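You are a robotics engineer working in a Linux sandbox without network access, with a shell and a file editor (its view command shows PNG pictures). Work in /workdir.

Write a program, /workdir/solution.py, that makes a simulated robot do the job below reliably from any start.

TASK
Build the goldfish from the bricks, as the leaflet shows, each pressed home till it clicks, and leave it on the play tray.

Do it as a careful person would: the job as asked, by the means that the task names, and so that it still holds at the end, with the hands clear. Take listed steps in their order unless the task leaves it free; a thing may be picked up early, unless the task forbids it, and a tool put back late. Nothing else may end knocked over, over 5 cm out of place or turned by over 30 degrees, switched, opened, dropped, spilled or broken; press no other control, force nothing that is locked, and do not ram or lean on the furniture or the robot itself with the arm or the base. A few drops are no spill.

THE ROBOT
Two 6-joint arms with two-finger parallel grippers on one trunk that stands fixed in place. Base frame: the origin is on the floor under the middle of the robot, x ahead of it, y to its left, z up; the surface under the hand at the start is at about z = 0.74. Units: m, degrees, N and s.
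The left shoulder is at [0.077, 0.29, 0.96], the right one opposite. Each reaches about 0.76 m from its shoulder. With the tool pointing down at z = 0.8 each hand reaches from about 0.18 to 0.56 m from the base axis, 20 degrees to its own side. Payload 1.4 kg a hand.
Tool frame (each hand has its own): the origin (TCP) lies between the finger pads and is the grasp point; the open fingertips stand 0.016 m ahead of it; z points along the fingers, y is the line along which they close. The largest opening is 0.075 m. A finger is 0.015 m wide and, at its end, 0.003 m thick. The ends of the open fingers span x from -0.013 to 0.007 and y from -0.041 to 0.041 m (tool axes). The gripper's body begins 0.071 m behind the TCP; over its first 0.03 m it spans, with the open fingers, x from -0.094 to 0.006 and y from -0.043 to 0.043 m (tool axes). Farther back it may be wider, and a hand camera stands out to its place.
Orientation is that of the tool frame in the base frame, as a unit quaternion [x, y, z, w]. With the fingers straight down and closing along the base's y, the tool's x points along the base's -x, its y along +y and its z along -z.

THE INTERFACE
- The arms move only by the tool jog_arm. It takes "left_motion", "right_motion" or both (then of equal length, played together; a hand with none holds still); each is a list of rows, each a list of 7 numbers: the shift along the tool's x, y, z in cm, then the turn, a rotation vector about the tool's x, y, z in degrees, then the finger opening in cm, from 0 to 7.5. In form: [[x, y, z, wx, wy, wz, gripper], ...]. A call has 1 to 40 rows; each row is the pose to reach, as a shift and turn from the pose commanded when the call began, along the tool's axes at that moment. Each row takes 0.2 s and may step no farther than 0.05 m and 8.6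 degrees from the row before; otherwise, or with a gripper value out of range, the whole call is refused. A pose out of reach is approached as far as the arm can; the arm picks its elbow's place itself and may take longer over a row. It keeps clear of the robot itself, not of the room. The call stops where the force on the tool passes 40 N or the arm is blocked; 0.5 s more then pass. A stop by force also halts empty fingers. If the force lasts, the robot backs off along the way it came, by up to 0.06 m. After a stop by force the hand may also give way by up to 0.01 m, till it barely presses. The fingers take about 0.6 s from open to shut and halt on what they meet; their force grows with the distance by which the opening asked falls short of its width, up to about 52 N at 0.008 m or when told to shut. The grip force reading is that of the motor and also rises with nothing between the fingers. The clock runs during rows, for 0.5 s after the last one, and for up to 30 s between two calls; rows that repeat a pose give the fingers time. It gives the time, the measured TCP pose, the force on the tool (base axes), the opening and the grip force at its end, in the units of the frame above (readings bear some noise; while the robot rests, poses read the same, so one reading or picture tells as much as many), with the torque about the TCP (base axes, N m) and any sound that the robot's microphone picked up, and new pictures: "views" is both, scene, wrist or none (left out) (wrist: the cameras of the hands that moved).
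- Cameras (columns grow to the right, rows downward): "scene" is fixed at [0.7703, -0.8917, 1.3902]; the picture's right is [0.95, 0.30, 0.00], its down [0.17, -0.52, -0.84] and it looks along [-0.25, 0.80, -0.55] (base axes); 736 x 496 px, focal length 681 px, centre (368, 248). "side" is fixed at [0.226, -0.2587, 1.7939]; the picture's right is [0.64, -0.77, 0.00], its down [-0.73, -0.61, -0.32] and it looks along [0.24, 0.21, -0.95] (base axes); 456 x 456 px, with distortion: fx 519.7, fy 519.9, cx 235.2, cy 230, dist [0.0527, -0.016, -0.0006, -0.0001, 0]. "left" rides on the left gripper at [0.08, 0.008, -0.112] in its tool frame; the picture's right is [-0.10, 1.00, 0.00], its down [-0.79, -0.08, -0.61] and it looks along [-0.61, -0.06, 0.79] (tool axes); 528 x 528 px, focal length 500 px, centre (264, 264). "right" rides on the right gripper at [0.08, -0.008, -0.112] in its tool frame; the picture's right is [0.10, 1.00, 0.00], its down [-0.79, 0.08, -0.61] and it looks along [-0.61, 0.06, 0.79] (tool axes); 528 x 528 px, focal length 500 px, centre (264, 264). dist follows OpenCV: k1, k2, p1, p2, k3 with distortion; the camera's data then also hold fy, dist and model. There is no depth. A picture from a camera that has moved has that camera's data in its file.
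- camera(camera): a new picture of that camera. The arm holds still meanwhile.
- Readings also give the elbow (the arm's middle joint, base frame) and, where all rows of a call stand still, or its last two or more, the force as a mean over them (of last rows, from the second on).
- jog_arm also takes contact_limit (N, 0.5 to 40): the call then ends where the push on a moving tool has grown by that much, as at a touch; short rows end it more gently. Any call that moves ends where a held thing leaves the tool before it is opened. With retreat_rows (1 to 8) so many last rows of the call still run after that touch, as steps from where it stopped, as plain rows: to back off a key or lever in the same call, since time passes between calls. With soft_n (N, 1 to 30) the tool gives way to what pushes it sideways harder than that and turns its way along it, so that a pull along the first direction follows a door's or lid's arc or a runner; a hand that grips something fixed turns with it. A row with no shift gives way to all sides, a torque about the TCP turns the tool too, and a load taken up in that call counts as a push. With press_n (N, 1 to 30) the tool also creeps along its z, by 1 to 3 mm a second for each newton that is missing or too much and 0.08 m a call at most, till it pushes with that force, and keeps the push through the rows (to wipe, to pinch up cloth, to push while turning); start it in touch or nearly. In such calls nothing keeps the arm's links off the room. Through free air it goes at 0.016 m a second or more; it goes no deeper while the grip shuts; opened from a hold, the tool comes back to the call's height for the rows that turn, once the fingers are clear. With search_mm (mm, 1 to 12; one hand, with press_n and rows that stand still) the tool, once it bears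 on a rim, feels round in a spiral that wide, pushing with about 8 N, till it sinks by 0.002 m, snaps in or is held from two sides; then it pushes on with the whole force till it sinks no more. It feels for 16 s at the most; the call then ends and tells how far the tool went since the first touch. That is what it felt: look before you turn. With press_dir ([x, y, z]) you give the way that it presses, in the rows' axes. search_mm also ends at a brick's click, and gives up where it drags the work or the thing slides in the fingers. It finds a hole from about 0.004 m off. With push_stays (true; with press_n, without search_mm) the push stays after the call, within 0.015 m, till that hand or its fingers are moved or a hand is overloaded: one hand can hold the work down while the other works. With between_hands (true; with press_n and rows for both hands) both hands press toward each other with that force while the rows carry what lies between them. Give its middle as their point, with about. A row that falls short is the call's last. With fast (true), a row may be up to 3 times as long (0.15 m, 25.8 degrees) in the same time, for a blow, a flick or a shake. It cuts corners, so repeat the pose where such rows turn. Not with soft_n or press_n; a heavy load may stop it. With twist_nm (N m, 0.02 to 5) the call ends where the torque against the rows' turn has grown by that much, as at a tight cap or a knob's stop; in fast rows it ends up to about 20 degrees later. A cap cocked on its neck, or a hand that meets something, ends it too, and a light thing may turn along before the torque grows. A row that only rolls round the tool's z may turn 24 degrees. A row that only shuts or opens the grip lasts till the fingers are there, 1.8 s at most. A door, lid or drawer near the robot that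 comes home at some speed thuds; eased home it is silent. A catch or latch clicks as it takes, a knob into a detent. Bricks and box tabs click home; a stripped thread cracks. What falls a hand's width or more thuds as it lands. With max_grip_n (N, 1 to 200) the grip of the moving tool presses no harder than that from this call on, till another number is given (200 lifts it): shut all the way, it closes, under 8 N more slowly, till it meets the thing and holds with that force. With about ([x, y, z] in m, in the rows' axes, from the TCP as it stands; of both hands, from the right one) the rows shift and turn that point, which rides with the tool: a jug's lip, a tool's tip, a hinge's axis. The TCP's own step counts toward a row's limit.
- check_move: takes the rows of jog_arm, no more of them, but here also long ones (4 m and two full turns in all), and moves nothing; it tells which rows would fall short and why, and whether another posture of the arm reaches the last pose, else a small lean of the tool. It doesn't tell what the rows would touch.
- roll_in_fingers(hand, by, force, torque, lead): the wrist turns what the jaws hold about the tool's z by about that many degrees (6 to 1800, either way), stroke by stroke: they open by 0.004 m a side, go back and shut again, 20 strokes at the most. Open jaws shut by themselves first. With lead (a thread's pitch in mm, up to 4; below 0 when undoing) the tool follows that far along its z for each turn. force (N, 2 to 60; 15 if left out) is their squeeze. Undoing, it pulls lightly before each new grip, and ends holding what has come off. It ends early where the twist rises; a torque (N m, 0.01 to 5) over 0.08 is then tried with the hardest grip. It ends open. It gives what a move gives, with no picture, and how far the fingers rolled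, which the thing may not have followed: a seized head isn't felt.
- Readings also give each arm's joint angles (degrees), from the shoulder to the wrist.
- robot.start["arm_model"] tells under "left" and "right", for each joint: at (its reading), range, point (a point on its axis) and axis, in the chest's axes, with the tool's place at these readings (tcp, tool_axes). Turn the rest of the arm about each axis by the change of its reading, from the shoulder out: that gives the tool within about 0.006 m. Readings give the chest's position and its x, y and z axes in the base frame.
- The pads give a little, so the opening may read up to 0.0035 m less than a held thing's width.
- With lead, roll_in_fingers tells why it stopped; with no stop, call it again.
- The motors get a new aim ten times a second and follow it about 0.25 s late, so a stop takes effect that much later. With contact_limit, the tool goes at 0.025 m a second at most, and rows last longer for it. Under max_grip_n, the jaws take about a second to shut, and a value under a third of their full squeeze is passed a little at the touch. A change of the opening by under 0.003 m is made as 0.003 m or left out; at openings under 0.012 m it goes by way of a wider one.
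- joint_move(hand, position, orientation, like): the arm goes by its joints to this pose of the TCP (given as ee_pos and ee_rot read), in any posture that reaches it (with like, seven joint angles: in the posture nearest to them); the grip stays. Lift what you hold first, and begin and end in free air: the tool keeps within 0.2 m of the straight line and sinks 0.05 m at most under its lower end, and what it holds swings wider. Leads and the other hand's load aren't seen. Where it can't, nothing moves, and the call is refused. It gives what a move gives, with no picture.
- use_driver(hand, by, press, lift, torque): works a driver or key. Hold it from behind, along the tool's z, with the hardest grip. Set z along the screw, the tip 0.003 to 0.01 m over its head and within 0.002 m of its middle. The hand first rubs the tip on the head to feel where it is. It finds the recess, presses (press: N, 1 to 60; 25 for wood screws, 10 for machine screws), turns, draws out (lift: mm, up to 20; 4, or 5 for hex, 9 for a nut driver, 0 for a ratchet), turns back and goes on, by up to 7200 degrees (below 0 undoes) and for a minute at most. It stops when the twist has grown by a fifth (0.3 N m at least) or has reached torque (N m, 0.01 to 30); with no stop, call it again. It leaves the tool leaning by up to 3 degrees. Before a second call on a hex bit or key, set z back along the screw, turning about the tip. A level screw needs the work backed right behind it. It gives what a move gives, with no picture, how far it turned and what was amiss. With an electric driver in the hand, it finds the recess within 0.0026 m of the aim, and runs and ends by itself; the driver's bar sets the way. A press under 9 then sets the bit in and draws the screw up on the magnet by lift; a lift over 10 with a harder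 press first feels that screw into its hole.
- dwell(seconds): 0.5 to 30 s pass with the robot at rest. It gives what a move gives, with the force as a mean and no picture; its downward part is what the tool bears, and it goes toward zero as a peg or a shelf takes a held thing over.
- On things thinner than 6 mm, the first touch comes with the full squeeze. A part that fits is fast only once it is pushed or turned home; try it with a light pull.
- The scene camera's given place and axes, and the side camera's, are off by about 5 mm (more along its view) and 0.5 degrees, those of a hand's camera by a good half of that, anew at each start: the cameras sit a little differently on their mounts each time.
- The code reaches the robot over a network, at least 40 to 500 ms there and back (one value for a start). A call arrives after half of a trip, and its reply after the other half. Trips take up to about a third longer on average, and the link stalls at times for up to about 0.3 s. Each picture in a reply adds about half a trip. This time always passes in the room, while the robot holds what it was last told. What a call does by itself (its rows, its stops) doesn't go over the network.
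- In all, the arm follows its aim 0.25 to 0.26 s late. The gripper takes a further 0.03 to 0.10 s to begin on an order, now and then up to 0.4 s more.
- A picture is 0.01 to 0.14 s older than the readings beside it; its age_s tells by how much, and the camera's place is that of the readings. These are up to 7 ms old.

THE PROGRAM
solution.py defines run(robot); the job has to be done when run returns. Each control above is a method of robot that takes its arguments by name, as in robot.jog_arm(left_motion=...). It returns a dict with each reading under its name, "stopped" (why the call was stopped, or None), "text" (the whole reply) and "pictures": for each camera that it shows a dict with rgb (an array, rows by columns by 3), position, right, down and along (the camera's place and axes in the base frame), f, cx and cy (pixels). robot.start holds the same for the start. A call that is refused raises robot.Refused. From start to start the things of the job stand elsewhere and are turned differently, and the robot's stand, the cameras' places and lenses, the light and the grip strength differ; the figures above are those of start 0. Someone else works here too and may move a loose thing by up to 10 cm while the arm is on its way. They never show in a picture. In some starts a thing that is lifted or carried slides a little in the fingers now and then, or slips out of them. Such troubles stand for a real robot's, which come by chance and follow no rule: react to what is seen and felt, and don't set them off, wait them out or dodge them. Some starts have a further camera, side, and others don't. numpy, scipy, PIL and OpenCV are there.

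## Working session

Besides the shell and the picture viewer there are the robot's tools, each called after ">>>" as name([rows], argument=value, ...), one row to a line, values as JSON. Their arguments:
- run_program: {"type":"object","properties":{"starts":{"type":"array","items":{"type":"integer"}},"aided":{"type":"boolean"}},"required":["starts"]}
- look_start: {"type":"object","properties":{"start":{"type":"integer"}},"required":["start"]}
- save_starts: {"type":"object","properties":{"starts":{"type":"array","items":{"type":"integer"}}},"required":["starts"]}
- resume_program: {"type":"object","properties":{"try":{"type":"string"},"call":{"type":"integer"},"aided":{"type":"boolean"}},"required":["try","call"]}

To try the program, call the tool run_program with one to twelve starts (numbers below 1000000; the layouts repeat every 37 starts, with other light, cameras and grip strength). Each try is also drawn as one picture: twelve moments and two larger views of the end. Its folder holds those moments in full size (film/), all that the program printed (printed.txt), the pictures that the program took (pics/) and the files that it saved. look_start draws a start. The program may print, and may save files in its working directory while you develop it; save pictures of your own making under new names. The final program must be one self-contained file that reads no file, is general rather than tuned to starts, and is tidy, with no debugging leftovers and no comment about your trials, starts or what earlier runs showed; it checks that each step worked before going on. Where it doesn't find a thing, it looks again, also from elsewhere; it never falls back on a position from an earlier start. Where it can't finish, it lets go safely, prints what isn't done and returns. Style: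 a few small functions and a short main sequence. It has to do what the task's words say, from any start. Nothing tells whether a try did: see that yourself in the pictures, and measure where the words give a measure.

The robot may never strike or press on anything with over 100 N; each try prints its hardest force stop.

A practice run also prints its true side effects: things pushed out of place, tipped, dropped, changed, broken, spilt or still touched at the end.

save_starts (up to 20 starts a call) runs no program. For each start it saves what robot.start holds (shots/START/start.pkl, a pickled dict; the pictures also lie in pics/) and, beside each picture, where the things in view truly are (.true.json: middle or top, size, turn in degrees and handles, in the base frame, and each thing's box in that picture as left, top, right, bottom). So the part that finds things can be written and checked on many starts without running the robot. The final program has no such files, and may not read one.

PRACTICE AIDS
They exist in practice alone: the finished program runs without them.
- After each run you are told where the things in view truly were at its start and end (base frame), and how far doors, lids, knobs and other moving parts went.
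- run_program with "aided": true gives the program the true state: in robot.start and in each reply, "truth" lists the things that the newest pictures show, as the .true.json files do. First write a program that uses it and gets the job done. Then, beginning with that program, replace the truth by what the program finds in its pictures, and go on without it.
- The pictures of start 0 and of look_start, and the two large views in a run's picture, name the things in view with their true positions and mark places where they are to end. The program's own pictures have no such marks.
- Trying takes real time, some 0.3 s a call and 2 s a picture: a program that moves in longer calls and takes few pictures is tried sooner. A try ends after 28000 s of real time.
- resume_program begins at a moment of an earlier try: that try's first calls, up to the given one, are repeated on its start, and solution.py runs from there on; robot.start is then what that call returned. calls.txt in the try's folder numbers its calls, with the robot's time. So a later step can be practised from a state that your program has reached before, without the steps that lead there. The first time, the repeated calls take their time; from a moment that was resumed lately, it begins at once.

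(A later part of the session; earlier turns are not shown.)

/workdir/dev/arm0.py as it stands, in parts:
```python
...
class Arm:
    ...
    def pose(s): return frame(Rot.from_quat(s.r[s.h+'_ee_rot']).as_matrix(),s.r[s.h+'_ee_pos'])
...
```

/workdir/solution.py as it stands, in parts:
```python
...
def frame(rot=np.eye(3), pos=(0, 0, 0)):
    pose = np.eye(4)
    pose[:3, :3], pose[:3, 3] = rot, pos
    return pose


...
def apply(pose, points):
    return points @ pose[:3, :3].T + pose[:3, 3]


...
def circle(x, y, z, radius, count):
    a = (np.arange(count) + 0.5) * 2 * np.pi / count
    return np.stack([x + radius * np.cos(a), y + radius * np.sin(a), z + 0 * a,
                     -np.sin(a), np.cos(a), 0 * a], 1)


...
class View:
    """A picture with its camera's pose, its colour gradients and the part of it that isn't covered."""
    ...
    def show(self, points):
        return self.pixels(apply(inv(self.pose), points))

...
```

>>> run_program(starts=[29,66,103], aided=true)

```text
start 29: the program ran to its end; ended at 97 s after 37 calls; force stops 0; side effects: goldfish is still touched; picture: runs/010_start29/film.png
truly, at the start (base frame, m): play tray top [0.525, 0.013, 0.744], turned -93.0 degrees; blue base plate middle [0.458, 0.015, 0.749], turned 88.0 degrees; light blue two-by-three brick middle [0.612, 0.029, 0.756], turned -94.0 degrees; green round brick middle [0.42, -0.12, 0.756], turned -92.0 degrees; white two-by-four building plate middle [0.502, 0.277, 0.749], turned -90.0 degrees; green round plate middle [0.481, -0.127, 0.749], turned 89.0 degrees; orange two-by-four brick middle [0.562, 0.275, 0.756], turned 88.0 degrees; orange two-by-three brick middle [0.538, -0.198, 0.756], turned 90.0 degrees; yellow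 two-by-four building plate middle [0.475, -0.206, 0.749], turned 87.0 degrees; orange two-by-three building plate middle [0.616, 0.107, 0.749], turned -94.0 degrees; orange two-by-four building plate middle [0.624, 0.269, 0.749], turned -92.0 degrees; orange two-by-two brick middle [0.417, -0.187, 0.756], turned -96.0 degrees; orange two-by-two sloped brick middle [0.539, -0.131, 0.756], turned -95.0 degrees; red two-by-two sloped brick middle [0.5, 0.2, 0.756], turned 84.0 degrees; white one-by-two brick middle [0.433, 0.3, 0.756], turned -96.0 degrees; black round brick middle [0.429, 0.243, 0.756], turned 89.0 degrees
truly, at the end (base frame, m): play tray top [0.525, 0.013, 0.744], turned -93.0 degrees; blue base plate middle [0.454, 0.001, 0.749], turned 87.0 degrees; light blue two-by-three brick middle [0.612, 0.029, 0.756], turned -94.0 degrees; green round brick middle [0.42, -0.12, 0.756], turned -92.0 degrees; white two-by-four building plate middle [0.502, 0.277, 0.749], turned -90.0 degrees; green round plate middle [0.481, -0.127, 0.749], turned 89.0 degrees; orange two-by-four brick middle [0.562, 0.275, 0.756], turned 88.0 degrees; orange two-by-three brick middle [0.454, 0.009, 0.765], turned 87.0 degrees; yellow two-by-four building plate middle [0.475, -0.206, 0.749], turned 87.0 degrees; orange two-by-three building plate middle [0.616, 0.107, 0.749], turned -94.0 degrees; orange two-by-four building plate middle [0.624, 0.269, 0.749], turned -92.0 degrees; orange two-by-two brick middle [0.417, -0.187, 0.756], turned -96.0 degrees; orange two-by-two sloped brick middle [0.54, -0.131, 0.756], turned -95.0 degrees; red two-by-two sloped brick middle [0.5, 0.2, 0.756], turned 84.0 degrees; white one-by-two brick middle [0.433, 0.3, 0.756], turned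 -96.0 degrees; black round brick middle [0.429, 0.243, 0.756], turned 89.0 degrees
 base [0.48 0.32 0.1 ] None ([], None) 10.7
21 flat [-0.1   1.09  4.61  0.4   0.32  0.09] (0.58, 0.68) base [-0.17 -0.39 -0.08] None ([], None) 8.2
corner 1 1 6.0 2.0
22 tilt [-2.87  2.96  6.77 -4.99  3.99 -0.08] (0.63, 0.66) base [1.51 0.95 0.14] None ([], None) 10.7
23 drag [-3.2   1.17  7.12 -5.32  4.36 -0.23] (0.64, 0.68) base [-3.44 -2.56 -0.28] None ([], None) 7.3
24 level [-5.72 -4.77  5.39 -1.41  0.98 -0.36] (0.61, 0.68) base [-0.27 -0.01  0.03] None ([], None) 7.7
corner 1 -1 4.0 2.0
25 tilt [-1.9  -1.52  6.03  2.66  2.53 -0.05] (0.61, 0.69) base [ 2.09  0.57 -0.12] None ([], None) 11.9
26 drag [-3.64  0.45  6.41  3.16  2.7  -0.1 ] (0.6, 0.68) base [-1.02  2.06  0.  ] None ([], None) 7.3
27 level [-3.62  0.72  5.19  1.05  0.74 -0.48] (0.6, 0.69) base [0.59 1.66 0.28] None ([], None) 7.9
corner 1 1 6.0 2.0
28 tilt [-4.76  7.51  7.59 -4.22  4.35  0.13] (0.64, 0.68) base [ 1.27 -1.95  0.02] None ([], None) 11.0
29 drag [-6.82  1.82  7.76 -5.65  5.06 -0.1 ] (0.64, 0.67) base [-2.77 -2.54 -0.19] None ([], None) 7.4
30 level [-8.31 -3.82  5.65 -1.06  1.64 -0.62] (0.62, 0.68) base [ 0.06  0.23 -0.05] None ([], None) 7.9
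corner -1 -1 4.0 2.0
31 tilt [-2.46 -2.18  5.06  3.38 -1.51 -0.21] (0.59, 0.68) base [1.14 0.97 0.02] None ([], None) 8.2
32 drag [-2.15 -1.78  5.08  3.39 -1.83 -0.  ] (0.6, 0.68) base [3.24 2.91 0.29] None ([], None) 7.3
33 level [-0.13  0.1   2.7   1.21 -0.99  0.14] (0.6, 0.68) base [2.45 2.33 0.3 ] None ([], None) 9.2
corner 1 1 6.0 3.5
34 tilt [-0.29  0.01  3.42 -5.    3.98  0.03] (0.64, 0.67) base [-1.23  3.54  0.1 ] None ([], None) 12.2
35 drag [-0.35 -0.05  3.92 -6.15  4.28 -0.06] (0.64, 0.67) base [-5.77 -5.18 -0.51] None ([], None) 8.9
36 level [-16.18 -16.03   3.05  -3.81   2.98   0.01] (0.62, 0.46) base [-1.15 -1.16 -1.11] None ([], None) 10.7
corner -1 1 4.0 3.5
Traceback (most recent call last):
  File "solution.py", line 575, in run
    lead = peck(1.7 * sx, 1.7 * sy, rx, ry); report('tilt')
                                             ~~~~~~^^^^^^^^
  File "solution.py", line 553, in report
    S['held'], S['base'], m = observe(a, shape, S['held'], parts, S['base'])
                              ~~~~~~~^^^^^^^^^^^^^^^^^^^^^^^^^^^^^^^^^^^^^^^
  File "solution.py", line 534, in observe
    if min(m1, m2) < 0.4: raise RuntimeError(f'lost {m1} {m2}')
                          ^^^^^^^^^^^^^^^^^^^^^^^^^^^^^^^^^^^^^
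RuntimeError: lost 0.5751485516587201 0.3579838958855744
real time 304 in calls 297 calls 38 pictures 39 clock 96.6

start 66: the program ran to its end; ended at 94 s after 36 calls; force stops 0; side effects: goldfish is still touched; picture: runs/010_start66/film.png
truly, at the start (base frame, m): play tray top [0.525, 0.013, 0.744], turned -93.0 degrees; blue base plate middle [0.458, 0.015, 0.749], turned 88.0 degrees; light blue two-by-three brick middle [0.612, 0.029, 0.756], turned -94.0 degrees; green round brick middle [0.42, -0.12, 0.756], turned -92.0 degrees; white two-by-four building plate middle [0.502, 0.277, 0.749], turned -90.0 degrees; green round plate middle [0.481, -0.127, 0.749], turned 89.0 degrees; orange two-by-four brick middle [0.562, 0.275, 0.756], turned 88.0 degrees; orange two-by-three brick middle [0.538, -0.198, 0.756], turned 90.0 degrees; yellow two-by-four building plate middle [0.475, -0.206, 0.749], turned 87.0 degrees; orange two-by-three building plate middle [0.616, 0.107, 0.749], turned -94.0 degrees; orange two-by-four building plate middle [0.624, 0.269, 0.749], turned -92.0 degrees; orange two-by-two brick middle [0.417, -0.187, 0.756], turned -96.0 degrees; orange two-by-two sloped brick middle [0.539, -0.131, 0.756], turned -95.0 degrees; red two-by-two sloped brick middle [0.5, 0.2, 0.756], turned 84.0 degrees; white one-by-two brick middle [0.433, 0.3, 0.756], turned -96.0 degrees; black round brick middle [0.429, 0.243, 0.756], turned 89.0 degrees
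truly, at the end (base frame, m): play tray top [0.525, 0.013, 0.744], turned -93.0 degrees; blue base plate middle [0.434, -0.006, 0.749], turned 87.0 degrees; light blue two-by-three brick middle [0.612, 0.029, 0.756], turned -94.0 degrees; green round brick middle [0.419, -0.12, 0.756], turned -92.0 degrees; white two-by-four building plate middle [0.501, 0.277, 0.749], turned -90.0 degrees; green round plate middle [0.481, -0.127, 0.749], turned 89.0 degrees; orange two-by-four brick middle [0.562, 0.275, 0.756], turned 88.0 degrees; orange two-by-three brick middle [0.436, 0.003, 0.765], turned 87.0 degrees; yellow two-by-four building plate middle [0.475, -0.206, 0.749], turned 87.0 degrees; orange two-by-three building plate middle [0.616, 0.107, 0.749], turned -94.0 degrees; orange two-by-four building plate middle [0.624, 0.269, 0.749], turned -92.0 degrees; orange two-by-two brick middle [0.417, -0.186, 0.756], turned -96.0 degrees; orange two-by-two sloped brick middle [0.539, -0.131, 0.756], turned -95.0 degrees; red two-by-two sloped brick middle [0.5, 0.2, 0.756], turned 84.0 degrees; white one-by-two brick middle [0.433, 0.3, 0.756], turned -96.0 degrees; black round brick middle [0.429, 0.243, 0.756], turned 89.0 degrees
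3  0.03  2.06  0.04  0.28  0.18] (0.61, 0.68) base [-1.04 -0.38 -0.09] None ([], None) 16.8
21 flat [-0.42  0.01  2.01 -0.15  0.22  0.18] (0.61, 0.68) base [0.35 0.45 0.09] None ([], None) 16.1
corner -1 1 6.0 2.0
22 tilt [-0.92  0.03  4.8  -5.39 -3.79  0.39] (0.6, 0.45) base [-1.58  0.7   0.01] None ([], None) 17.7
23 drag [-0.42  0.1   4.07 -6.6  -4.11  0.  ] (0.6, 0.69) base [ 0.21 -1.02  0.28] None ([], None) 10.6
24 level [ -0.44 -15.99   3.16  -2.67  -0.82   0.14] (0.61, 0.51) base [ 5.97  7.51 -0.17] None ([], None) 8.7
corner 1 1 4.0 2.0
25 tilt [-0.46 -0.01  3.44 -5.01  2.24 -0.15] (0.62, 0.67) base [-0.04 -5.44  0.11] None ([], None) 14.4
26 drag [-0.53 -0.03  3.49 -4.67  2.65 -0.12] (0.63, 0.67) base [-3.55 -3.25 -0.47] None ([], None) 11.0
27 level [-0.54  0.01  2.93 -1.31  1.27  0.14] (0.61, 0.69) base [-2.05 -2.16 -0.3 ] None ([], None) 10.9
corner -1 -1 6.0 2.0
28 tilt [-0.44  0.02  3.47  5.49 -3.54  0.09] (0.6, 0.7) base [-1.35 -0.46 -0.22] None ([], None) 13.9
29 drag [-0.44  0.03  3.48  5.6  -3.5   0.14] (0.6, 0.7) base [3.03 2.35 0.3 ] None ([], None) 10.7
30 level [-0.45  0.01  2.43  1.1  -0.54 -0.04] (0.62, 0.7) base [0.64 0.86 0.03] None ([], None) 11.6
corner -1 -1 4.0 2.0
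31 tilt [-0.45  0.02  2.52  3.98 -2.07 -0.13] (0.61, 0.7) base [-1.64  0.05 -0.05] None ([], None) 12.1
32 drag [-0.43  0.04  2.52  3.95 -2.16 -0.08] (0.61, 0.7) base [2.74 2.6  0.3 ] None ([], None) 9.7
33 level [-0.46  0.03  2.12  1.24 -0.44  0.09] (0.62, 0.7) base [0.59 0.39 0.13] None ([], None) 11.7
corner 1 -1 6.0 3.5
34 tilt [-0.93  0.18  3.58  5.3   2.28 -0.2 ] (0.61, 0.45) base [ 1.17 -2.94 -0.04] None ([], None) 13.7
35 drag [-0.47  0.12  2.13  4.08  1.32  0.05] (0.62, 0.69) base [-2.94  2.83 -0.43] None ([], None) 8.1
Traceback (most recent call last):
  File "solution.py", line 579, in run
    a.play([last + (q - last) * k / 5 for k in (1, 2, 3, 4, 5, 5)], look=True); report('level')
                                                                                ~~~~~~^^^^^^^^^
  File "solution.py", line 553, in report
    S['held'], S['base'], m = observe(a, shape, S['held'], parts, S['base'])
                              ~~~~~~~^^^^^^^^^^^^^^^^^^^^^^^^^^^^^^^^^^^^^^^
  File "solution.py", line 534, in observe
    if min(m1, m2) < 0.4: raise RuntimeError(f'lost {m1} {m2}')
                          ^^^^^^^^^^^^^^^^^^^^^^^^^^^^^^^^^^^^^
RuntimeError: lost 0.6263144193262283 0.33500310379344195
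real time 413 in calls 406 calls 37 pictures 38 clock 94.2

start 103: the program ran to its end; ended at 81 s after 27 calls; force stops 0; side effects: goldfish is still touched; picture: runs/010_start103/film.png
truly, at the start (base frame, m): play tray top [0.525, 0.013, 0.744], turned -93.0 degrees; blue base plate middle [0.458, 0.015, 0.749], turned 88.0 degrees; light blue two-by-three brick middle [0.612, 0.029, 0.756], turned -94.0 degrees; green round brick middle [0.42, -0.12, 0.756], turned -92.0 degrees; white two-by-four building plate middle [0.501, 0.277, 0.749], turned -90.0 degrees; green round plate middle [0.481, -0.127, 0.749], turned 89.0 degrees; orange two-by-four brick middle [0.562, 0.275, 0.756], turned 88.0 degrees; orange two-by-three brick middle [0.538, -0.198, 0.756], turned 90.0 degrees; yellow two-by-four building plate middle [0.475, -0.206, 0.749], turned 87.0 degrees; orange two-by-three building plate middle [0.616, 0.107, 0.749], turned -94.0 degrees; orange two-by-four building plate middle [0.624, 0.269, 0.749], turned -92.0 degrees; orange two-by-two brick middle [0.417, -0.186, 0.756], turned -96.0 degrees; orange two-by-two sloped brick middle [0.539, -0.131, 0.756], turned -95.0 degrees; red two-by-two sloped brick middle [0.5, 0.2, 0.756], turned 84.0 degrees; white one-by-two brick middle [0.433, 0.3, 0.756], turned -96.0 degrees; black round brick middle [0.429, 0.243, 0.756], turned 89.0 degrees
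truly, at the end (base frame, m): play tray top [0.525, 0.013, 0.744], turned -93.0 degrees; blue base plate middle [0.445, -0.001, 0.749], turned 88.0 degrees; light blue two-by-three brick middle [0.612, 0.029, 0.756], turned -94.0 degrees; green round brick middle [0.42, -0.12, 0.756], turned -92.0 degrees; white two-by-four building plate middle [0.502, 0.277, 0.749], turned -90.0 degrees; green round plate middle [0.481, -0.127, 0.749], turned 89.0 degrees; orange two-by-four brick middle [0.562, 0.275, 0.756], turned 88.0 degrees; orange two-by-three brick middle [0.445, 0.007, 0.764], turned 88.0 degrees; yellow two-by-four building plate middle [0.475, -0.206, 0.749], turned 87.0 degrees; orange two-by-three building plate middle [0.616, 0.107, 0.749], turned -94.0 degrees; orange two-by-four building plate middle [0.624, 0.269, 0.749], turned -92.0 degrees; orange two-by-two brick middle [0.417, -0.186, 0.756], turned -96.0 degrees; orange two-by-two sloped brick middle [0.54, -0.131, 0.756], turned -95.0 degrees; red two-by-two sloped brick middle [0.5, 0.2, 0.756], turned 84.0 degrees; white one-by-two brick middle [0.433, 0.3, 0.756], turned -96.0 degrees; black round brick middle [0.429, 0.243, 0.756], turned 89.0 degrees
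0.21 -0.06] None ([], None) 11.1
11 flat [-2.56  1.7   4.71  0.6   0.26  0.22] (0.59, 0.67) base [-0.42  0.04  0.09] None ([], None) 10.3
12 flat [-2.22  0.92  4.6   0.13  0.14 -0.07] (0.59, 0.67) base [ 0.02  0.08 -0.04] None ([], None) 11.0
13 flat [-1.83  0.47  4.59  0.1   0.11 -0.06] (0.59, 0.67) base [-0.08 -0.13 -0.09] None ([], None) 9.8
14 flat [-1.41  0.13  4.56  0.34  0.15  0.09] (0.59, 0.67) base [ 0.07 -0.05  0.01] None ([], None) 9.7
15 flat [-1.93  0.68  4.56  0.21  0.06  0.05] (0.59, 0.67) base [ 0.23 -0.09  0.05] None ([], None) 11.6
16 flat [-0.22 -0.09  3.44 -0.03 -0.12 -0.05] (0.58, 0.66) base [-0.27  0.15  0.06] None ([], None) 9.9
17 flat [-0.2  -0.    3.44  0.67  0.38  0.1 ] (0.59, 0.67) base [-2.3   1.72 -0.08] None ([], None) 14.4
18 flat [-0.19  0.01  3.27  1.39  1.02  0.09] (0.58, 0.67) base [-4.57  5.3   0.03] None ([], None) 17.4
19 flat [-0.15 -0.05  4.09 -0.09  1.81  0.47] (0.58, 0.45) base [-4.9   5.93 -0.46] None ([], None) 17.3
20 flat [-0.14 -0.05  2.73  1.59  0.63 -0.06] (0.57, 0.67) base [-3.9   3.7   0.19] None ([], None) 14.8
21 flat [-0.14  0.    2.33  1.14  0.54  0.12] (0.58, 0.67) base [-2.96  3.61  0.09] None ([], None) 15.3
corner 1 1 6.0 2.0
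22 tilt [-0.19 -0.07  3.45 -5.67  3.78 -0.02] (0.59, 0.67) base [-1.78  1.03 -0.22] None ([], None) 18.0
23 drag [-0.21 -0.07  3.47 -5.69  3.78  0.01] (0.59, 0.67) base [-3.1  -2.76 -0.25] None ([], None) 14.1
24 level [-0.18 -0.03  2.53 -1.43  1.33  0.11] (0.59, 0.67) base [-1.07 -0.96 -0.16] None ([], None) 14.5
corner -1 1 4.0 2.0
25 tilt [-0.19 -0.2   2.75 -4.65 -1.87 -0.19] (0.58, 0.66) base [-2.61  2.63 -0.04] None ([], None) 18.6
26 drag [-0.16 -0.21  2.71 -4.56 -1.98 -0.15] (0.58, 0.67) base [ 1.01 -0.76  0.14] None ([], None) 10.9
Traceback (most recent call last):
  File "solution.py", line 579, in run
    a.play([last + (q - last) * k / 5 for k in (1, 2, 3, 4, 5, 5)], look=True); report('level')
                                                                                ~~~~~~^^^^^^^^^
  File "solution.py", line 553, in report
    S['held'], S['base'], m = observe(a, shape, S['held'], parts, S['base'])
                              ~~~~~~~^^^^^^^^^^^^^^^^^^^^^^^^^^^^^^^^^^^^^^^
  File "solution.py", line 534, in observe
    if min(m1, m2) < 0.4: raise RuntimeError(f'lost {m1} {m2}')
                          ^^^^^^^^^^^^^^^^^^^^^^^^^^^^^^^^^^^^^
RuntimeError: lost 0.5784684946305472 0.24518796615182575
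real time 277 in calls 272 calls 28 pictures 29 clock 80.7
```

```bash
cd /workdir; for s in 29 66 103; do echo == $s; head -22 runs/010_start$s/printed.txt | sed 's/None (\[\], None)//'; done; ls runs/010_start29 runs/010_start29/pics | head -30; python3 - <<'EOF'
import pickle
log,notes=pickle.load(open('runs/010_start29/log.pkl','rb'))
c=0
for l in log[:14]:
    print(l[0], len(l[1].get('right_motion',[])), l[1].get('views'), round(l[2]['clock']-c,1), round(l[4],1)); c=l[2]['clock']
EOF
```

```text
== 29
[  78.46   -5.45 -109.57  -30.73  -27.91   81.09] 0.7783408331784581
base [455.93  17.9  743.25   0.    -0.    87.69] 0.688148895642017
held [-0.33  0.03 -2.52  0.15  0.46  0.12] 0.5993168051173392
base [456.43  17.06 743.66  -0.    -0.    87.43] (0.6, 0.7)
8 flat [-0.36  2.21  4.7   0.1  -0.15  0.09] (0.59, 0.68) base [-0.72 -0.51 -0.06]  6.2
9 flat [ 0.6   0.93  4.71  0.03 -0.07  0.05] (0.6, 0.68) base [0.31 0.52 0.07]  7.9
10 flat [0.5  1.   4.74 0.19 0.04 0.13] (0.6, 0.69) base [ 0.02 -0.18  0.1 ]  8.4
11 flat [-0.73  2.22  4.71  0.44  0.24  0.06] (0.6, 0.68) base [-0.9  -0.21 -0.15]  9.8
12 flat [-1.4   3.01  4.62  0.27  0.3   0.15] (0.6, 0.68) base [ 0.91  0.53 -0.03]  10.6
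13 flat [-0.56  2.07  4.58  0.07  0.19  0.08] (0.59, 0.67) base [-0.58 -0.87  0.01]  8.4
14 flat [ 0.82  0.43  4.61 -0.06  0.08  0.19] (0.59, 0.68) base [-0.48 -0.41 -0.02]  8.7
15 flat [-0.34  1.48  4.57  0.18  0.39  0.14] (0.6, 0.69) base [0.53 0.57 0.03]  9.9
16 flat [ 0.79  0.08  4.6  -0.19  0.15  0.03] (0.59, 0.68) base [-0.08 -0.04 -0.  ]  9.0
17 flat [0.49 0.55 4.59 0.34 0.51 0.18] (0.6, 0.68) base [-0.4   0.05  0.03]  8.0
18 flat [-1.76  3.13  4.64  0.38  0.21  0.12] (0.59, 0.68) base [-0.03 -0.27  0.  ]  11.0
19 flat [-0.64  1.73  4.65  0.32  0.25  0.1 ] (0.6, 0.68) base [0.53 0.48 0.01]  10.0
20 flat [-0.52  1.55  4.61  0.32  0.31  0.06] (0.6, 0.69) base [0.48 0.32 0.1 ]  10.7
21 flat [-0.1   1.09  4.61  0.4   0.32  0.09] (0.58, 0.68) base [-0.17 -0.39 -0.08]  8.2
corner 1 1 6.0 2.0
22 tilt [-2.87  2.96  6.77 -4.99  3.99 -0.08] (0.63, 0.66) base [1.51 0.95 0.14]  10.7
23 drag [-3.2   1.17  7.12 -5.32  4.36 -0.23] (0.64, 0.68) base [-3.44 -2.56 -0.28]  7.3
24 level [-5.72 -4.77  5.39 -1.41  0.98 -0.36] (0.61, 0.68) base [-0.27 -0.01  0.03]  7.7
== 66
[  82.79   -8.71 -113.2   -30.66  -27.78   81.14] 0.8860507084462045
base [456.43  17.33 742.92   0.    -0.    87.49] 0.685204749266923
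held [ 0.65 -0.01  0.9  -0.22  0.21  0.02] 0.5785879992985175
base [455.69  17.72 743.1   -0.     0.    87.48] (0.61, 0.7)
8 flat [-0.51  0.02  4.09  0.52 -0.25  0.09] (0.63, 0.69) base [0.44 0.13 0.15]  7.4
9 flat [-0.5   0.05  3.75  0.45 -0.06  0.21] (0.61, 0.69) base [-0.58  1.08 -0.05]  15.5
10 flat [-0.52  0.08  3.33  1.04  0.49  0.27] (0.62, 0.7) base [-2.39  2.5  -0.05]  15.5
11 flat [-0.5   0.07  3.15  1.02  0.61  0.23] (0.62, 0.69) base [-4.41  4.31 -0.29]  14.2
12 flat [-0.48  0.09  2.95  1.41  0.9   0.25] (0.61, 0.69) base [-4.15  5.08 -0.03]  15.5
13 flat [-0.52  0.05  2.97  0.74  0.47  0.15] (0.63, 0.7) base [-1.89  1.98 -0.26]  13.2
14 flat [-0.45  0.01  2.84  1.14  0.86  0.1 ] (0.61, 0.7) base [-3.65  4.13 -0.11]  15.8
15 flat [-0.45  0.03  2.24  0.78  0.55  0.15] (0.62, 0.69) base [-2.34  2.51 -0.06]  14.8
16 flat [-0.4   0.01  2.14  0.21  0.11  0.16] (0.61, 0.69) base [-0.59 -0.12 -0.05]  14.9
17 flat [-0.41  0.03  2.12  0.17  0.19  0.19] (0.63, 0.7) base [-0.52 -0.16 -0.09]  17.0
18 flat [-0.41  0.02  2.05  0.1   0.14  0.16] (0.61, 0.69) base [-1.84 -0.3  -0.31]  17.3
19 flat [-0.39  0.02  2.05  0.1   0.26  0.15] (0.61, 0.69) base [-0.    0.21 -0.01]  15.9
20 flat [-0.43  0.03  2.06  0.04  0.28  0.18] (0.61, 0.68) base [-1.04 -0.38 -0.09]  16.8
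21 flat [-0.42  0.01  2.01 -0.15  0.22  0.18] (0.61, 0.68) base [0.35 0.45 0.09]  16.1
corner -1 1 6.0 2.0
22 tilt [-0.92  0.03  4.8  -5.39 -3.79  0.39] (0.6, 0.45) base [-1.58  0.7   0.01]  17.7
23 drag [-0.42  0.1   4.07 -6.6  -4.11  0.  ] (0.6, 0.69) base [ 0.21 -1.02  0.28]  10.6
24 level [ -0.44 -15.99   3.16  -2.67  -0.82   0.14] (0.61, 0.51) base [ 5.97  7.51 -0.17]  8.7
== 103
[  79.41   -7.13 -112.37  -30.56  -27.83   80.98] 0.8905266493781459
base [457.09  16.7  744.08   0.    -0.    87.3 ] 0.6746766530991122
held [ 0.52 -0.04  0.79 -0.29  0.51 -0.16] 0.6042420908757804
base [456.42  17.07 744.21  -0.     0.    87.33] (0.59, 0.68)
8 flat [-1.42  0.2   4.45  0.27 -0.36 -0.08] (0.59, 0.66) base [0.34 0.6  0.06]  6.0
9 flat [-1.26 -0.22  4.5   0.28 -0.2  -0.01] (0.59, 0.67) base [0.04 0.65 0.03]  8.6
10 flat [-2.04  0.96  4.7   0.35  0.18  0.1 ] (0.6, 0.68) base [ 0.39 -0.21 -0.06]  11.1
11 flat [-2.56  1.7   4.71  0.6   0.26  0.22] (0.59, 0.67) base [-0.42  0.04  0.09]  10.3
12 flat [-2.22  0.92  4.6   0.13  0.14 -0.07] (0.59, 0.67) base [ 0.02  0.08 -0.04]  11.0
13 flat [-1.83  0.47  4.59  0.1   0.11 -0.06] (0.59, 0.67) base [-0.08 -0.13 -0.09]  9.8
14 flat [-1.41  0.13  4.56  0.34  0.15  0.09] (0.59, 0.67) base [ 0.07 -0.05  0.01]  9.7
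15 flat [-1.93  0.68  4.56  0.21  0.06  0.05] (0.59, 0.67) base [ 0.23 -0.09  0.05]  11.6
16 flat [-0.22 -0.09  3.44 -0.03 -0.12 -0.05] (0.58, 0.66) base [-0.27  0.15  0.06]  9.9
17 flat [-0.2  -0.    3.44  0.67  0.38  0.1 ] (0.59, 0.67) base [-2.3   1.72 -0.08]  14.4
18 flat [-0.19  0.01  3.27  1.39  1.02  0.09] (0.58, 0.67) base [-4.57  5.3   0.03]  17.4
19 flat [-0.15 -0.05  4.09 -0.09  1.81  0.47] (0.58, 0.45) base [-4.9   5.93 -0.46]  17.3
20 flat [-0.14 -0.05  2.73  1.59  0.63 -0.06] (0.57, 0.67) base [-3.9   3.7   0.19]  14.8
21 flat [-0.14  0.    2.33  1.14  0.54  0.12] (0.58, 0.67) base [-2.96  3.61  0.09]  15.3
corner 1 1 6.0 2.0
22 tilt [-0.19 -0.07  3.45 -5.67  3.78 -0.02] (0.59, 0.67) base [-1.78  1.03 -0.22]  18.0
23 drag [-0.21 -0.07  3.47 -5.69  3.78  0.01] (0.59, 0.67) base [-3.1  -2.76 -0.25]  14.1
24 level [-0.18 -0.03  2.53 -1.43  1.33  0.11] (0.59, 0.67) base [-1.07 -0.96 -0.16]  14.5
runs/010_start29:
calls.txt
film
film.png
log.pkl
pics
printed.txt
solution.py

runs/010_start29/pics:
000_left.json
000_left.png
000_right.json
000_right.png
000_scene.json
000_scene.png
000_side.json
000_side.png
001_right.json
001_right.png
002_right.json
002_right.png
004_right.json
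004_right.png
007_right.json
007_right.png
009_right.json
009_right.png
010_right.json
010_right.png
start 0 None 0.0 0
jog_arm 17 wrist 4.1 4.0
jog_arm 11 wrist 3.1 3.1
jog_arm 2 wrist 1.2 1.4
jog_arm 2 None 1.1 0.9
jog_arm 4 None 1.6 4.1
jog_arm 4 wrist 1.4 2.5
jog_arm 11 wrist 2.9 3.8
jog_arm 11 wrist 3.1 6.2
jog_arm 11 wrist 2.9 7.9
jog_arm 11 wrist 3.0 8.4
jog_arm 11 wrist 3.0 9.8
jog_arm 11 wrist 3.0 10.6
jog_arm 11 wrist 3.0 8.4
```

```bash
cd /workdir
python3 - <<'EOF'
import cv2, numpy as np
rows=[]
for s in (0,5,11,16):
    ims=[cv2.imread(f'shots/{s}/pics/000_{c}.png') for c in ('scene','left','right')]
    ims=[cv2.resize(i,(int(i.shape[1]*400/i.shape[0]),400),interpolation=cv2.INTER_AREA) for i in ims]
    rows.append(np.hstack(ims))
w=min(r.shape[1] for r in rows)
cv2.imwrite('dev/v.png',np.vstack([r[:,:w] for r in rows]))
EOF
```

```text
(no output)
```

View /workdir/dev/v.png

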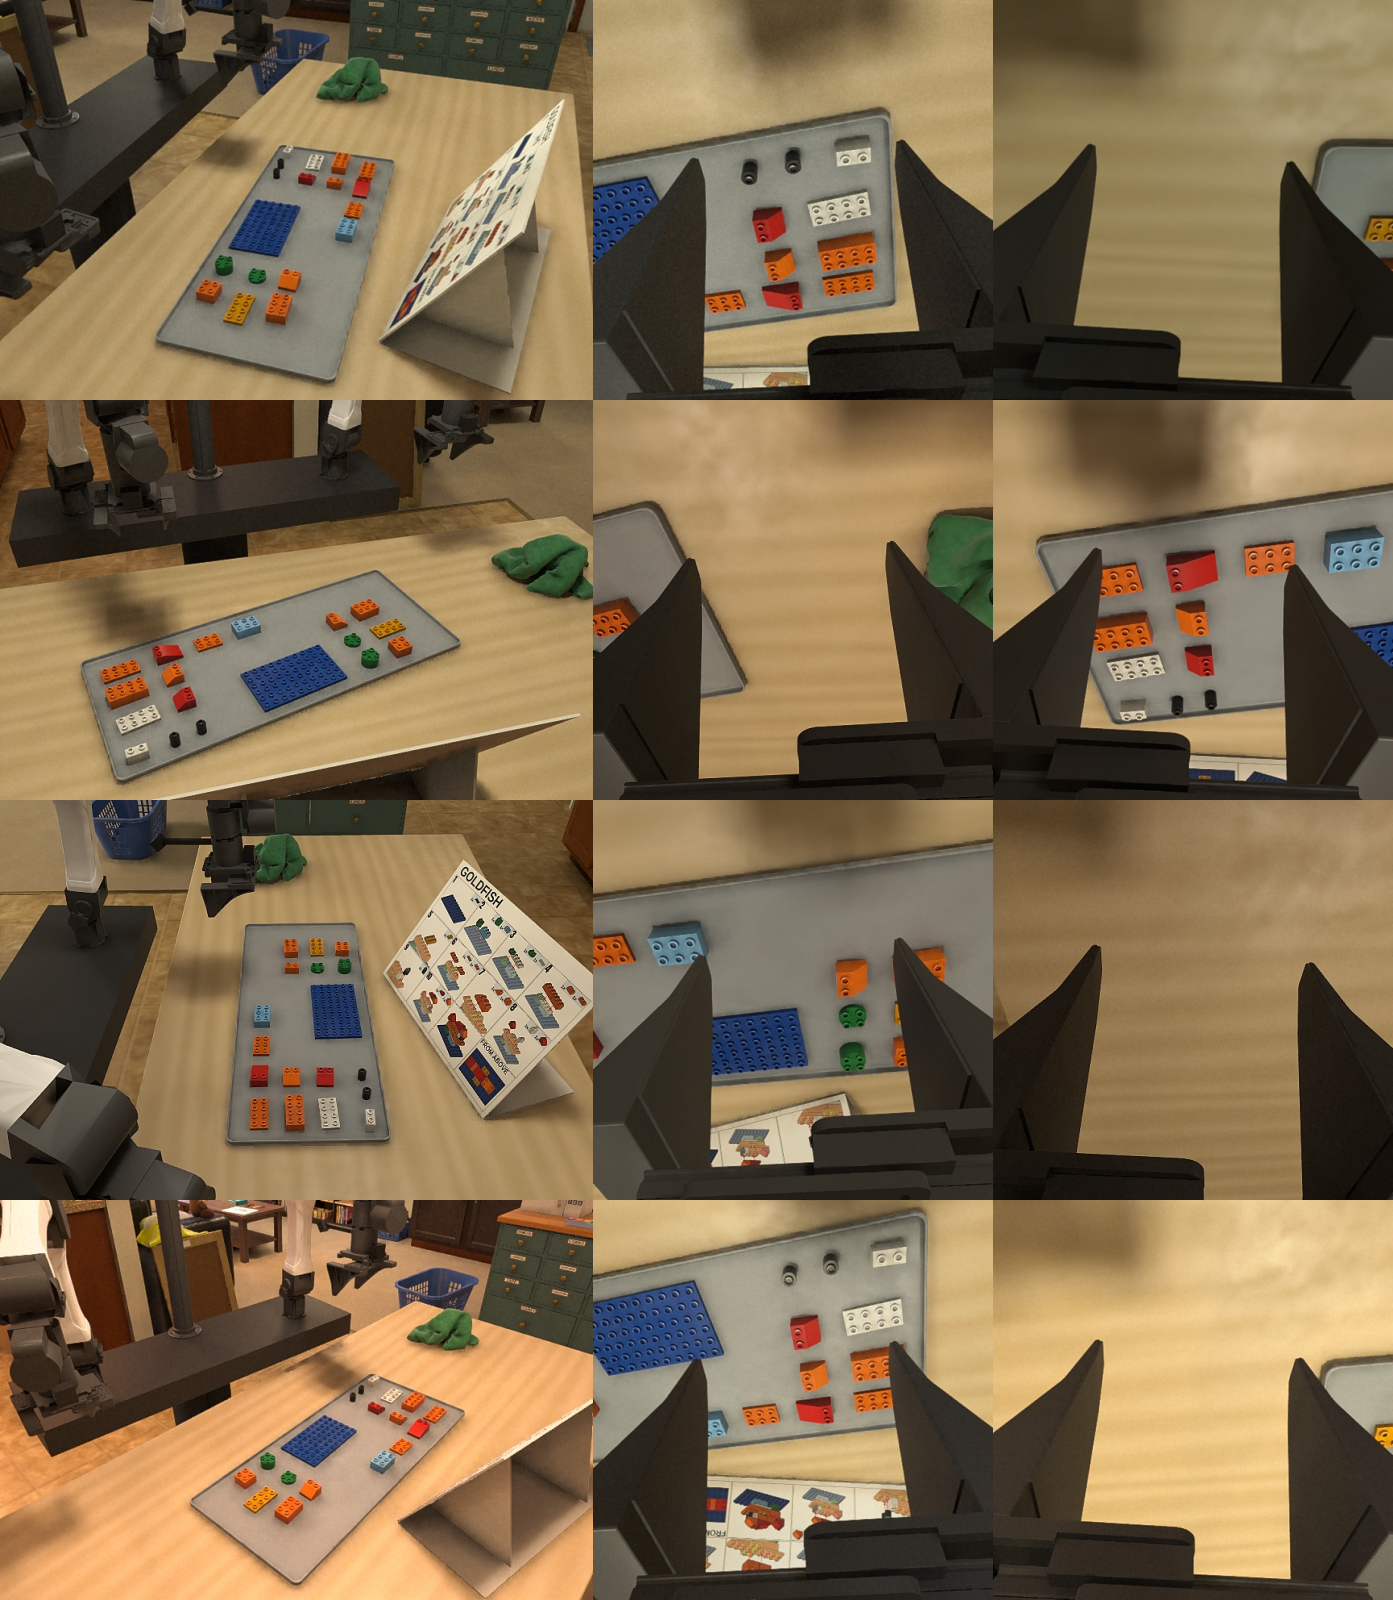

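```bash
cd /workdir; cat > dev/e9.py <<'EOF'
import sys; sys.path.insert(0,'.')
import pickle, cv2, numpy as np
from solution import *
tiles=[]
for s in range(37):
    st=pickle.load(open(f'shots/{s}/start.pkl','rb'))
    v=View(st['pictures']['scene'])
    for h in ('left','right'):
        T=frame(Rotation.from_quat(st[h+'_ee_rot']).as_matrix(), st[h+'_ee_pos'])
        p=v.show(apply(T,np.array([[0,0,0],[.08,0,-.112],[-.044,0,-.166],[-.044,0,-.24]])))
        c=p[[0,1,2]].mean(0); r=norm(p[0]-p[2])*0.9
        H,W=v.rgb.shape[:2]
        if c[0]-r>0 and c[0]+r<W and c[1]-r*.6>0 and c[1]+r<H and abs(v.pose[0,0])>0.75:
            k=150/r
            M=np.array([[k,0,150-k*c[0]],[0,k,150-k*c[1]]])
            im=cv2.warpAffine((255*(v.rgb/255.)**.6).astype(np.uint8),M,(300,300),flags=cv2.INTER_CUBIC)
            for q in p: cv2.circle(im,tuple((M@np.r_[q,1]).astype(int)),3,(255,0,0),-1)
            tiles.append(im)
print(len(tiles))
tiles=tiles[:8]; tiles+=[tiles[0]*0]*(8-len(tiles))
cv2.imwrite('dev/v.png',np.vstack([np.hstack(tiles[:4]),np.hstack(tiles[4:])])[...,::-1])
EOF
python3 dev/e9.py
```

```text
14
```

View /workdir/dev/v.png

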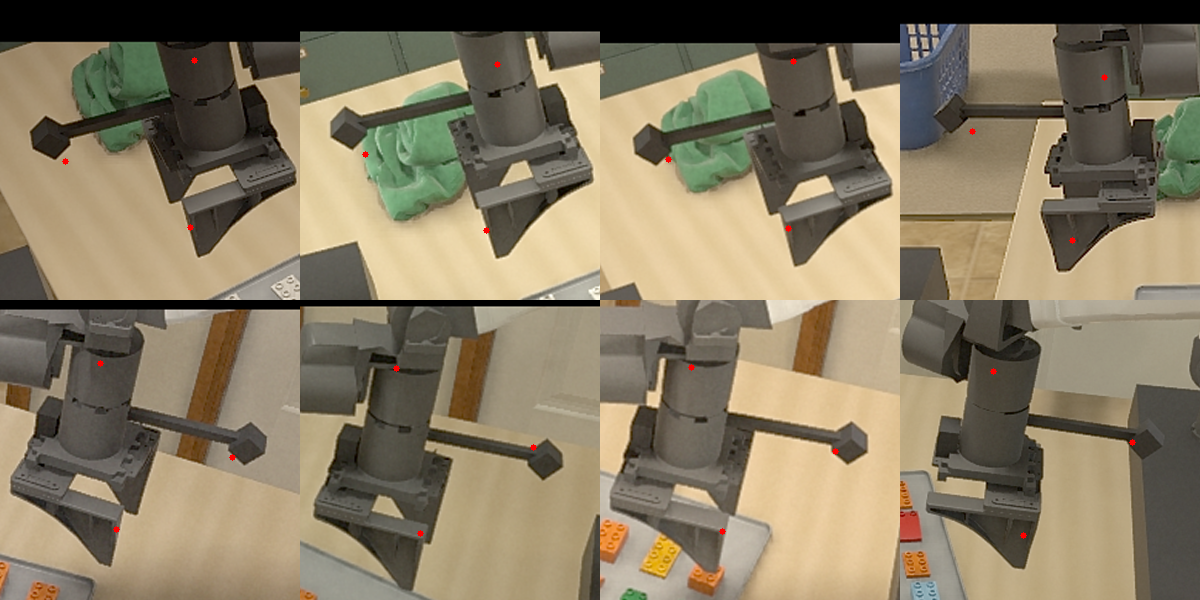

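View /workdir/runs/010_start66/film.png

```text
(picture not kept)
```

```bash
cd /workdir; cat dev/e1.py dev/m5.py | head -80; python3 -c "
import pickle,numpy as np
d=pickle.load(open('dev/leaf.pkl','rb')); print(type(d)); print(np.round(np.array(list(d.values()) if isinstance(d,dict) else d),3)[:40])"
```

```text
import sys; sys.path.insert(0,'dev')
from kin import *
import cv2
L=pickle.load(open('runs/006_start29/log.pkl','rb'))
ims=[];prev=None
for i,(tag,kw,r) in enumerate(L):
    h='right' if 'right_motion' in kw else 'left'
    p=np.array(r[h+'_ee_pos']);R=Rot.from_quat(r[h+'_ee_rot']).as_matrix()
    if prev is not None and tag.startswith('step'):
        print(i,tag,max(kw[h+'_motion'][0][:6],key=abs),(prev[1].T@(p-prev[0])*1000).round(1),Rot.from_matrix(prev[1].T@R).as_rotvec(degrees=True).round(2),r[h+'_ft_force'],r[h+'_joint angles'])
    else: print(i,tag,p,r[h+'_grip_width'],r[h+'_joint angles'])
    prev=p,R
    if 'views' in kw and not tag.startswith('step'):
        im=r['pictures'][h]['rgb'][...,::-1].copy();cv2.putText(im,str(i),(5,25),0,0.8,(0,255,255),2);ims.append(im)
print(len(ims))
for k,sel in enumerate([ims[1:6]+ims[7:8],ims[11:]+ims[9:10]]):
    cv2.imwrite(f'dev/v{k}.png',np.vstack([np.hstack(sel[i:i+3]) for i in range(0,len(sel),3)]))
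import sys; sys.path.insert(0,'dev')
from kin import *
import cv2
from scipy.optimize import least_squares
d=pickle.load(open('shots/21/start.pkl','rb'))
p=d['pictures']['scene']
def proj(p,X):
    d=X-p['position'];z=d@p['along'];return np.stack([d@p['right']/z*p['f']+p['cx'],d@p['down']/z*p['f']+p['cy']],-1)
uv=np.array([[67,578],[558,40],[852,457],[512,992]])/3
def corners(a):
    x,y,yaw,lean,w,h=a
    ex=np.array([np.sin(yaw),-np.cos(yaw),0]);f=np.array([np.cos(yaw),np.sin(yaw),0]);ey=f*np.sin(lean)+np.array([0,0,np.cos(lean)])
    o=np.array([x,y,0.744]);return np.array([o+ey*h,o+ey*h+ex*w,o+ex*w,o])
r=least_squares(lambda a:(proj(p,corners(a))-uv).ravel(),[.7,.1,0,.5,.4,.3]);print(r.x,r.fun);C=corners(r.x);print(C)
TL,TR,BR,BL=C;n=np.cross(BR-BL,TL-BL);n/=np.linalg.norm(n);print(n)
DOWN=Rot.from_quat([0,1,0,0]).as_matrix()
rng=np.random.default_rng(0)
plan=[]
for row in range(3):
  for col in range(4):
    c=BL+(BR-BL)*(0.02+(col+.5)*0.24)+(TL-BL)*(0.025+(2.5-row)*0.288)
    best=None
    for h in ('left','right'):
      s=1 if h=='left' else -1
      cp=np.array([0.08,0.008*s,-0.112]);al=np.array([-.61,-.06*s,.79]);dn=np.array([-.79,-.08*s,-.61])
      for k in range(6000):
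        R=Rot.from_euler('ZYZ',[rng.uniform(-50,50),-rng.uniform(15,85),rng.uniform(-30,30)],degrees=True).as_matrix()@DOWN
        dist=rng.uniform(0.14,0.33)
        v=al+dn*rng.uniform(-0.25,0.0);v/=np.linalg.norm(v)
        tcp=c-R@v*dist-R@cp
        if tcp[2]<0.80 or (tcp+R@cp)[2]<0.81: continue
        if min((tcp+R@np.array([0,yy,0.016])-BL)@n for yy in(-.04,.04))<0.025: continue
        rr,az,q2,q3,q4,side,roll=ik(h,tcp,R)
        if rr>0.508 or abs(q4)>83 or q2>112: continue
        sc=(-(R@v)@n)**0.7/dist
        if best is None or sc>best[0]: best=(sc,h,dist,tcp,R,c)
    print(row,col,best[:4]);plan.append((best[1],best[3].round(4).tolist(),Rot.from_matrix(best[4]).as_quat().round(5).tolist()))
pickle.dump((C,plan),open('dev/leaf.pkl','wb'))
src=open('solution.py').read().split('def run')[0]
open('solution.py','w').write(src+'PLAN='+repr(plan)+'''
def run(robot):
    r=robot.start
    for h in ('right','left'):
        p0,R0=pose(r,h)
        for i,(hh,p,q) in enumerate(PLAN):
            if hh!=h: continue
            R=Rot.from_quat(q).as_matrix();p=np.array(p)
            r=go(robot,r,h,p+[-.02,0,0.0],R)
            r=go(robot,r,h,p,R,views='wrist')
            cv2.imwrite(f'panel{i}.png',r['pictures'][h]['rgb'][...,::-1])
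        p,R=pose(r,h)
        r=go(robot,r,h,np.array([0.55,p[1],0.93]),R)
        r=go(robot,r,h,np.array([0.3,0.45 if h=='left' else -.45,0.95]),R0)
''')
<class 'tuple'>Traceback (most recent call last):
  File "<string>", line 3, in <module>
    d=pickle.load(open('dev/leaf.pkl','rb')); print(type(d)); print(np.round(np.array(list(d.values()) if isinstance(d,dict) else d),3)[:40])
                                                                             ~~~~~~~~^^^^^^^^^^^^^^^^^^^^^^^^^^^^^^^^^^^^^^^^^^^^^^^
ValueError: setting an array element with a sequence. The requested array has an inhomogeneous shape after 1 dimensions. The detected shape was (2,) + inhomogeneous part.
```

>>> save_starts(starts=[37,38,39,40,41,42,43,44,45,46,47,48,49,50,51,52,53,54,55,56])

```text
shots/37: start.pkl, pics/000_scene.true.json, pics/000_right.true.json, pics/000_left.true.json, pics/000_side.true.json
shots/38: start.pkl, pics/000_scene.true.json, pics/000_right.true.json, pics/000_left.true.json, pics/000_side.true.json
shots/39: start.pkl, pics/000_scene.true.json, pics/000_right.true.json, pics/000_left.true.json, pics/000_side.true.json
shots/40: start.pkl, pics/000_scene.true.json, pics/000_right.true.json, pics/000_left.true.json, pics/000_side.true.json
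shots/41: start.pkl, pics/000_scene.true.json, pics/000_right.true.json, pics/000_left.true.json, pics/000_side.true.json
shots/42: start.pkl, pics/000_scene.true.json, pics/000_right.true.json, pics/000_left.true.json, pics/000_side.true.json
shots/43: start.pkl, pics/000_scene.true.json, pics/000_right.true.json, pics/000_left.true.json, pics/000_side.true.json
shots/44: start.pkl, pics/000_scene.true.json, pics/000_right.true.json, pics/000_left.true.json, pics/000_side.true.json
shots/45: start.pkl, pics/000_scene.true.json, pics/000_right.true.json, pics/000_left.true.json, pics/000_side.true.json
shots/46: start.pkl, pics/000_scene.true.json, pics/000_right.true.json, pics/000_left.true.json, pics/000_side.true.json
shots/47: start.pkl, pics/000_scene.true.json, pics/000_right.true.json, pics/000_left.true.json, pics/000_side.true.json
shots/48: start.pkl, pics/000_scene.true.json, pics/000_right.true.json, pics/000_left.true.json, pics/000_side.true.json
shots/49: start.pkl, pics/000_scene.true.json, pics/000_right.true.json, pics/000_left.true.json, pics/000_side.true.json
shots/50: start.pkl, pics/000_scene.true.json, pics/000_right.true.json, pics/000_left.true.json, pics/000_side.true.json
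shots/51: start.pkl, pics/000_scene.true.json, pics/000_right.true.json, pics/000_left.true.json, pics/000_side.true.json
shots/52: start.pkl, pics/000_scene.true.json, pics/000_right.true.json, pics/000_left.true.json, pics/000_side.true.json
shots/53: start.pkl, pics/000_scene.true.json, pics/000_right.true.json, pics/000_left.true.json, pics/000_side.true.json
shots/54: start.pkl, pics/000_scene.true.json, pics/000_right.true.json, pics/000_left.true.json, pics/000_side.true.json
shots/55: start.pkl, pics/000_scene.true.json, pics/000_right.true.json, pics/000_left.true.json, pics/000_side.true.json
shots/56: start.pkl, pics/000_scene.true.json, pics/000_right.true.json, pics/000_left.true.json, pics/000_side.true.json
```

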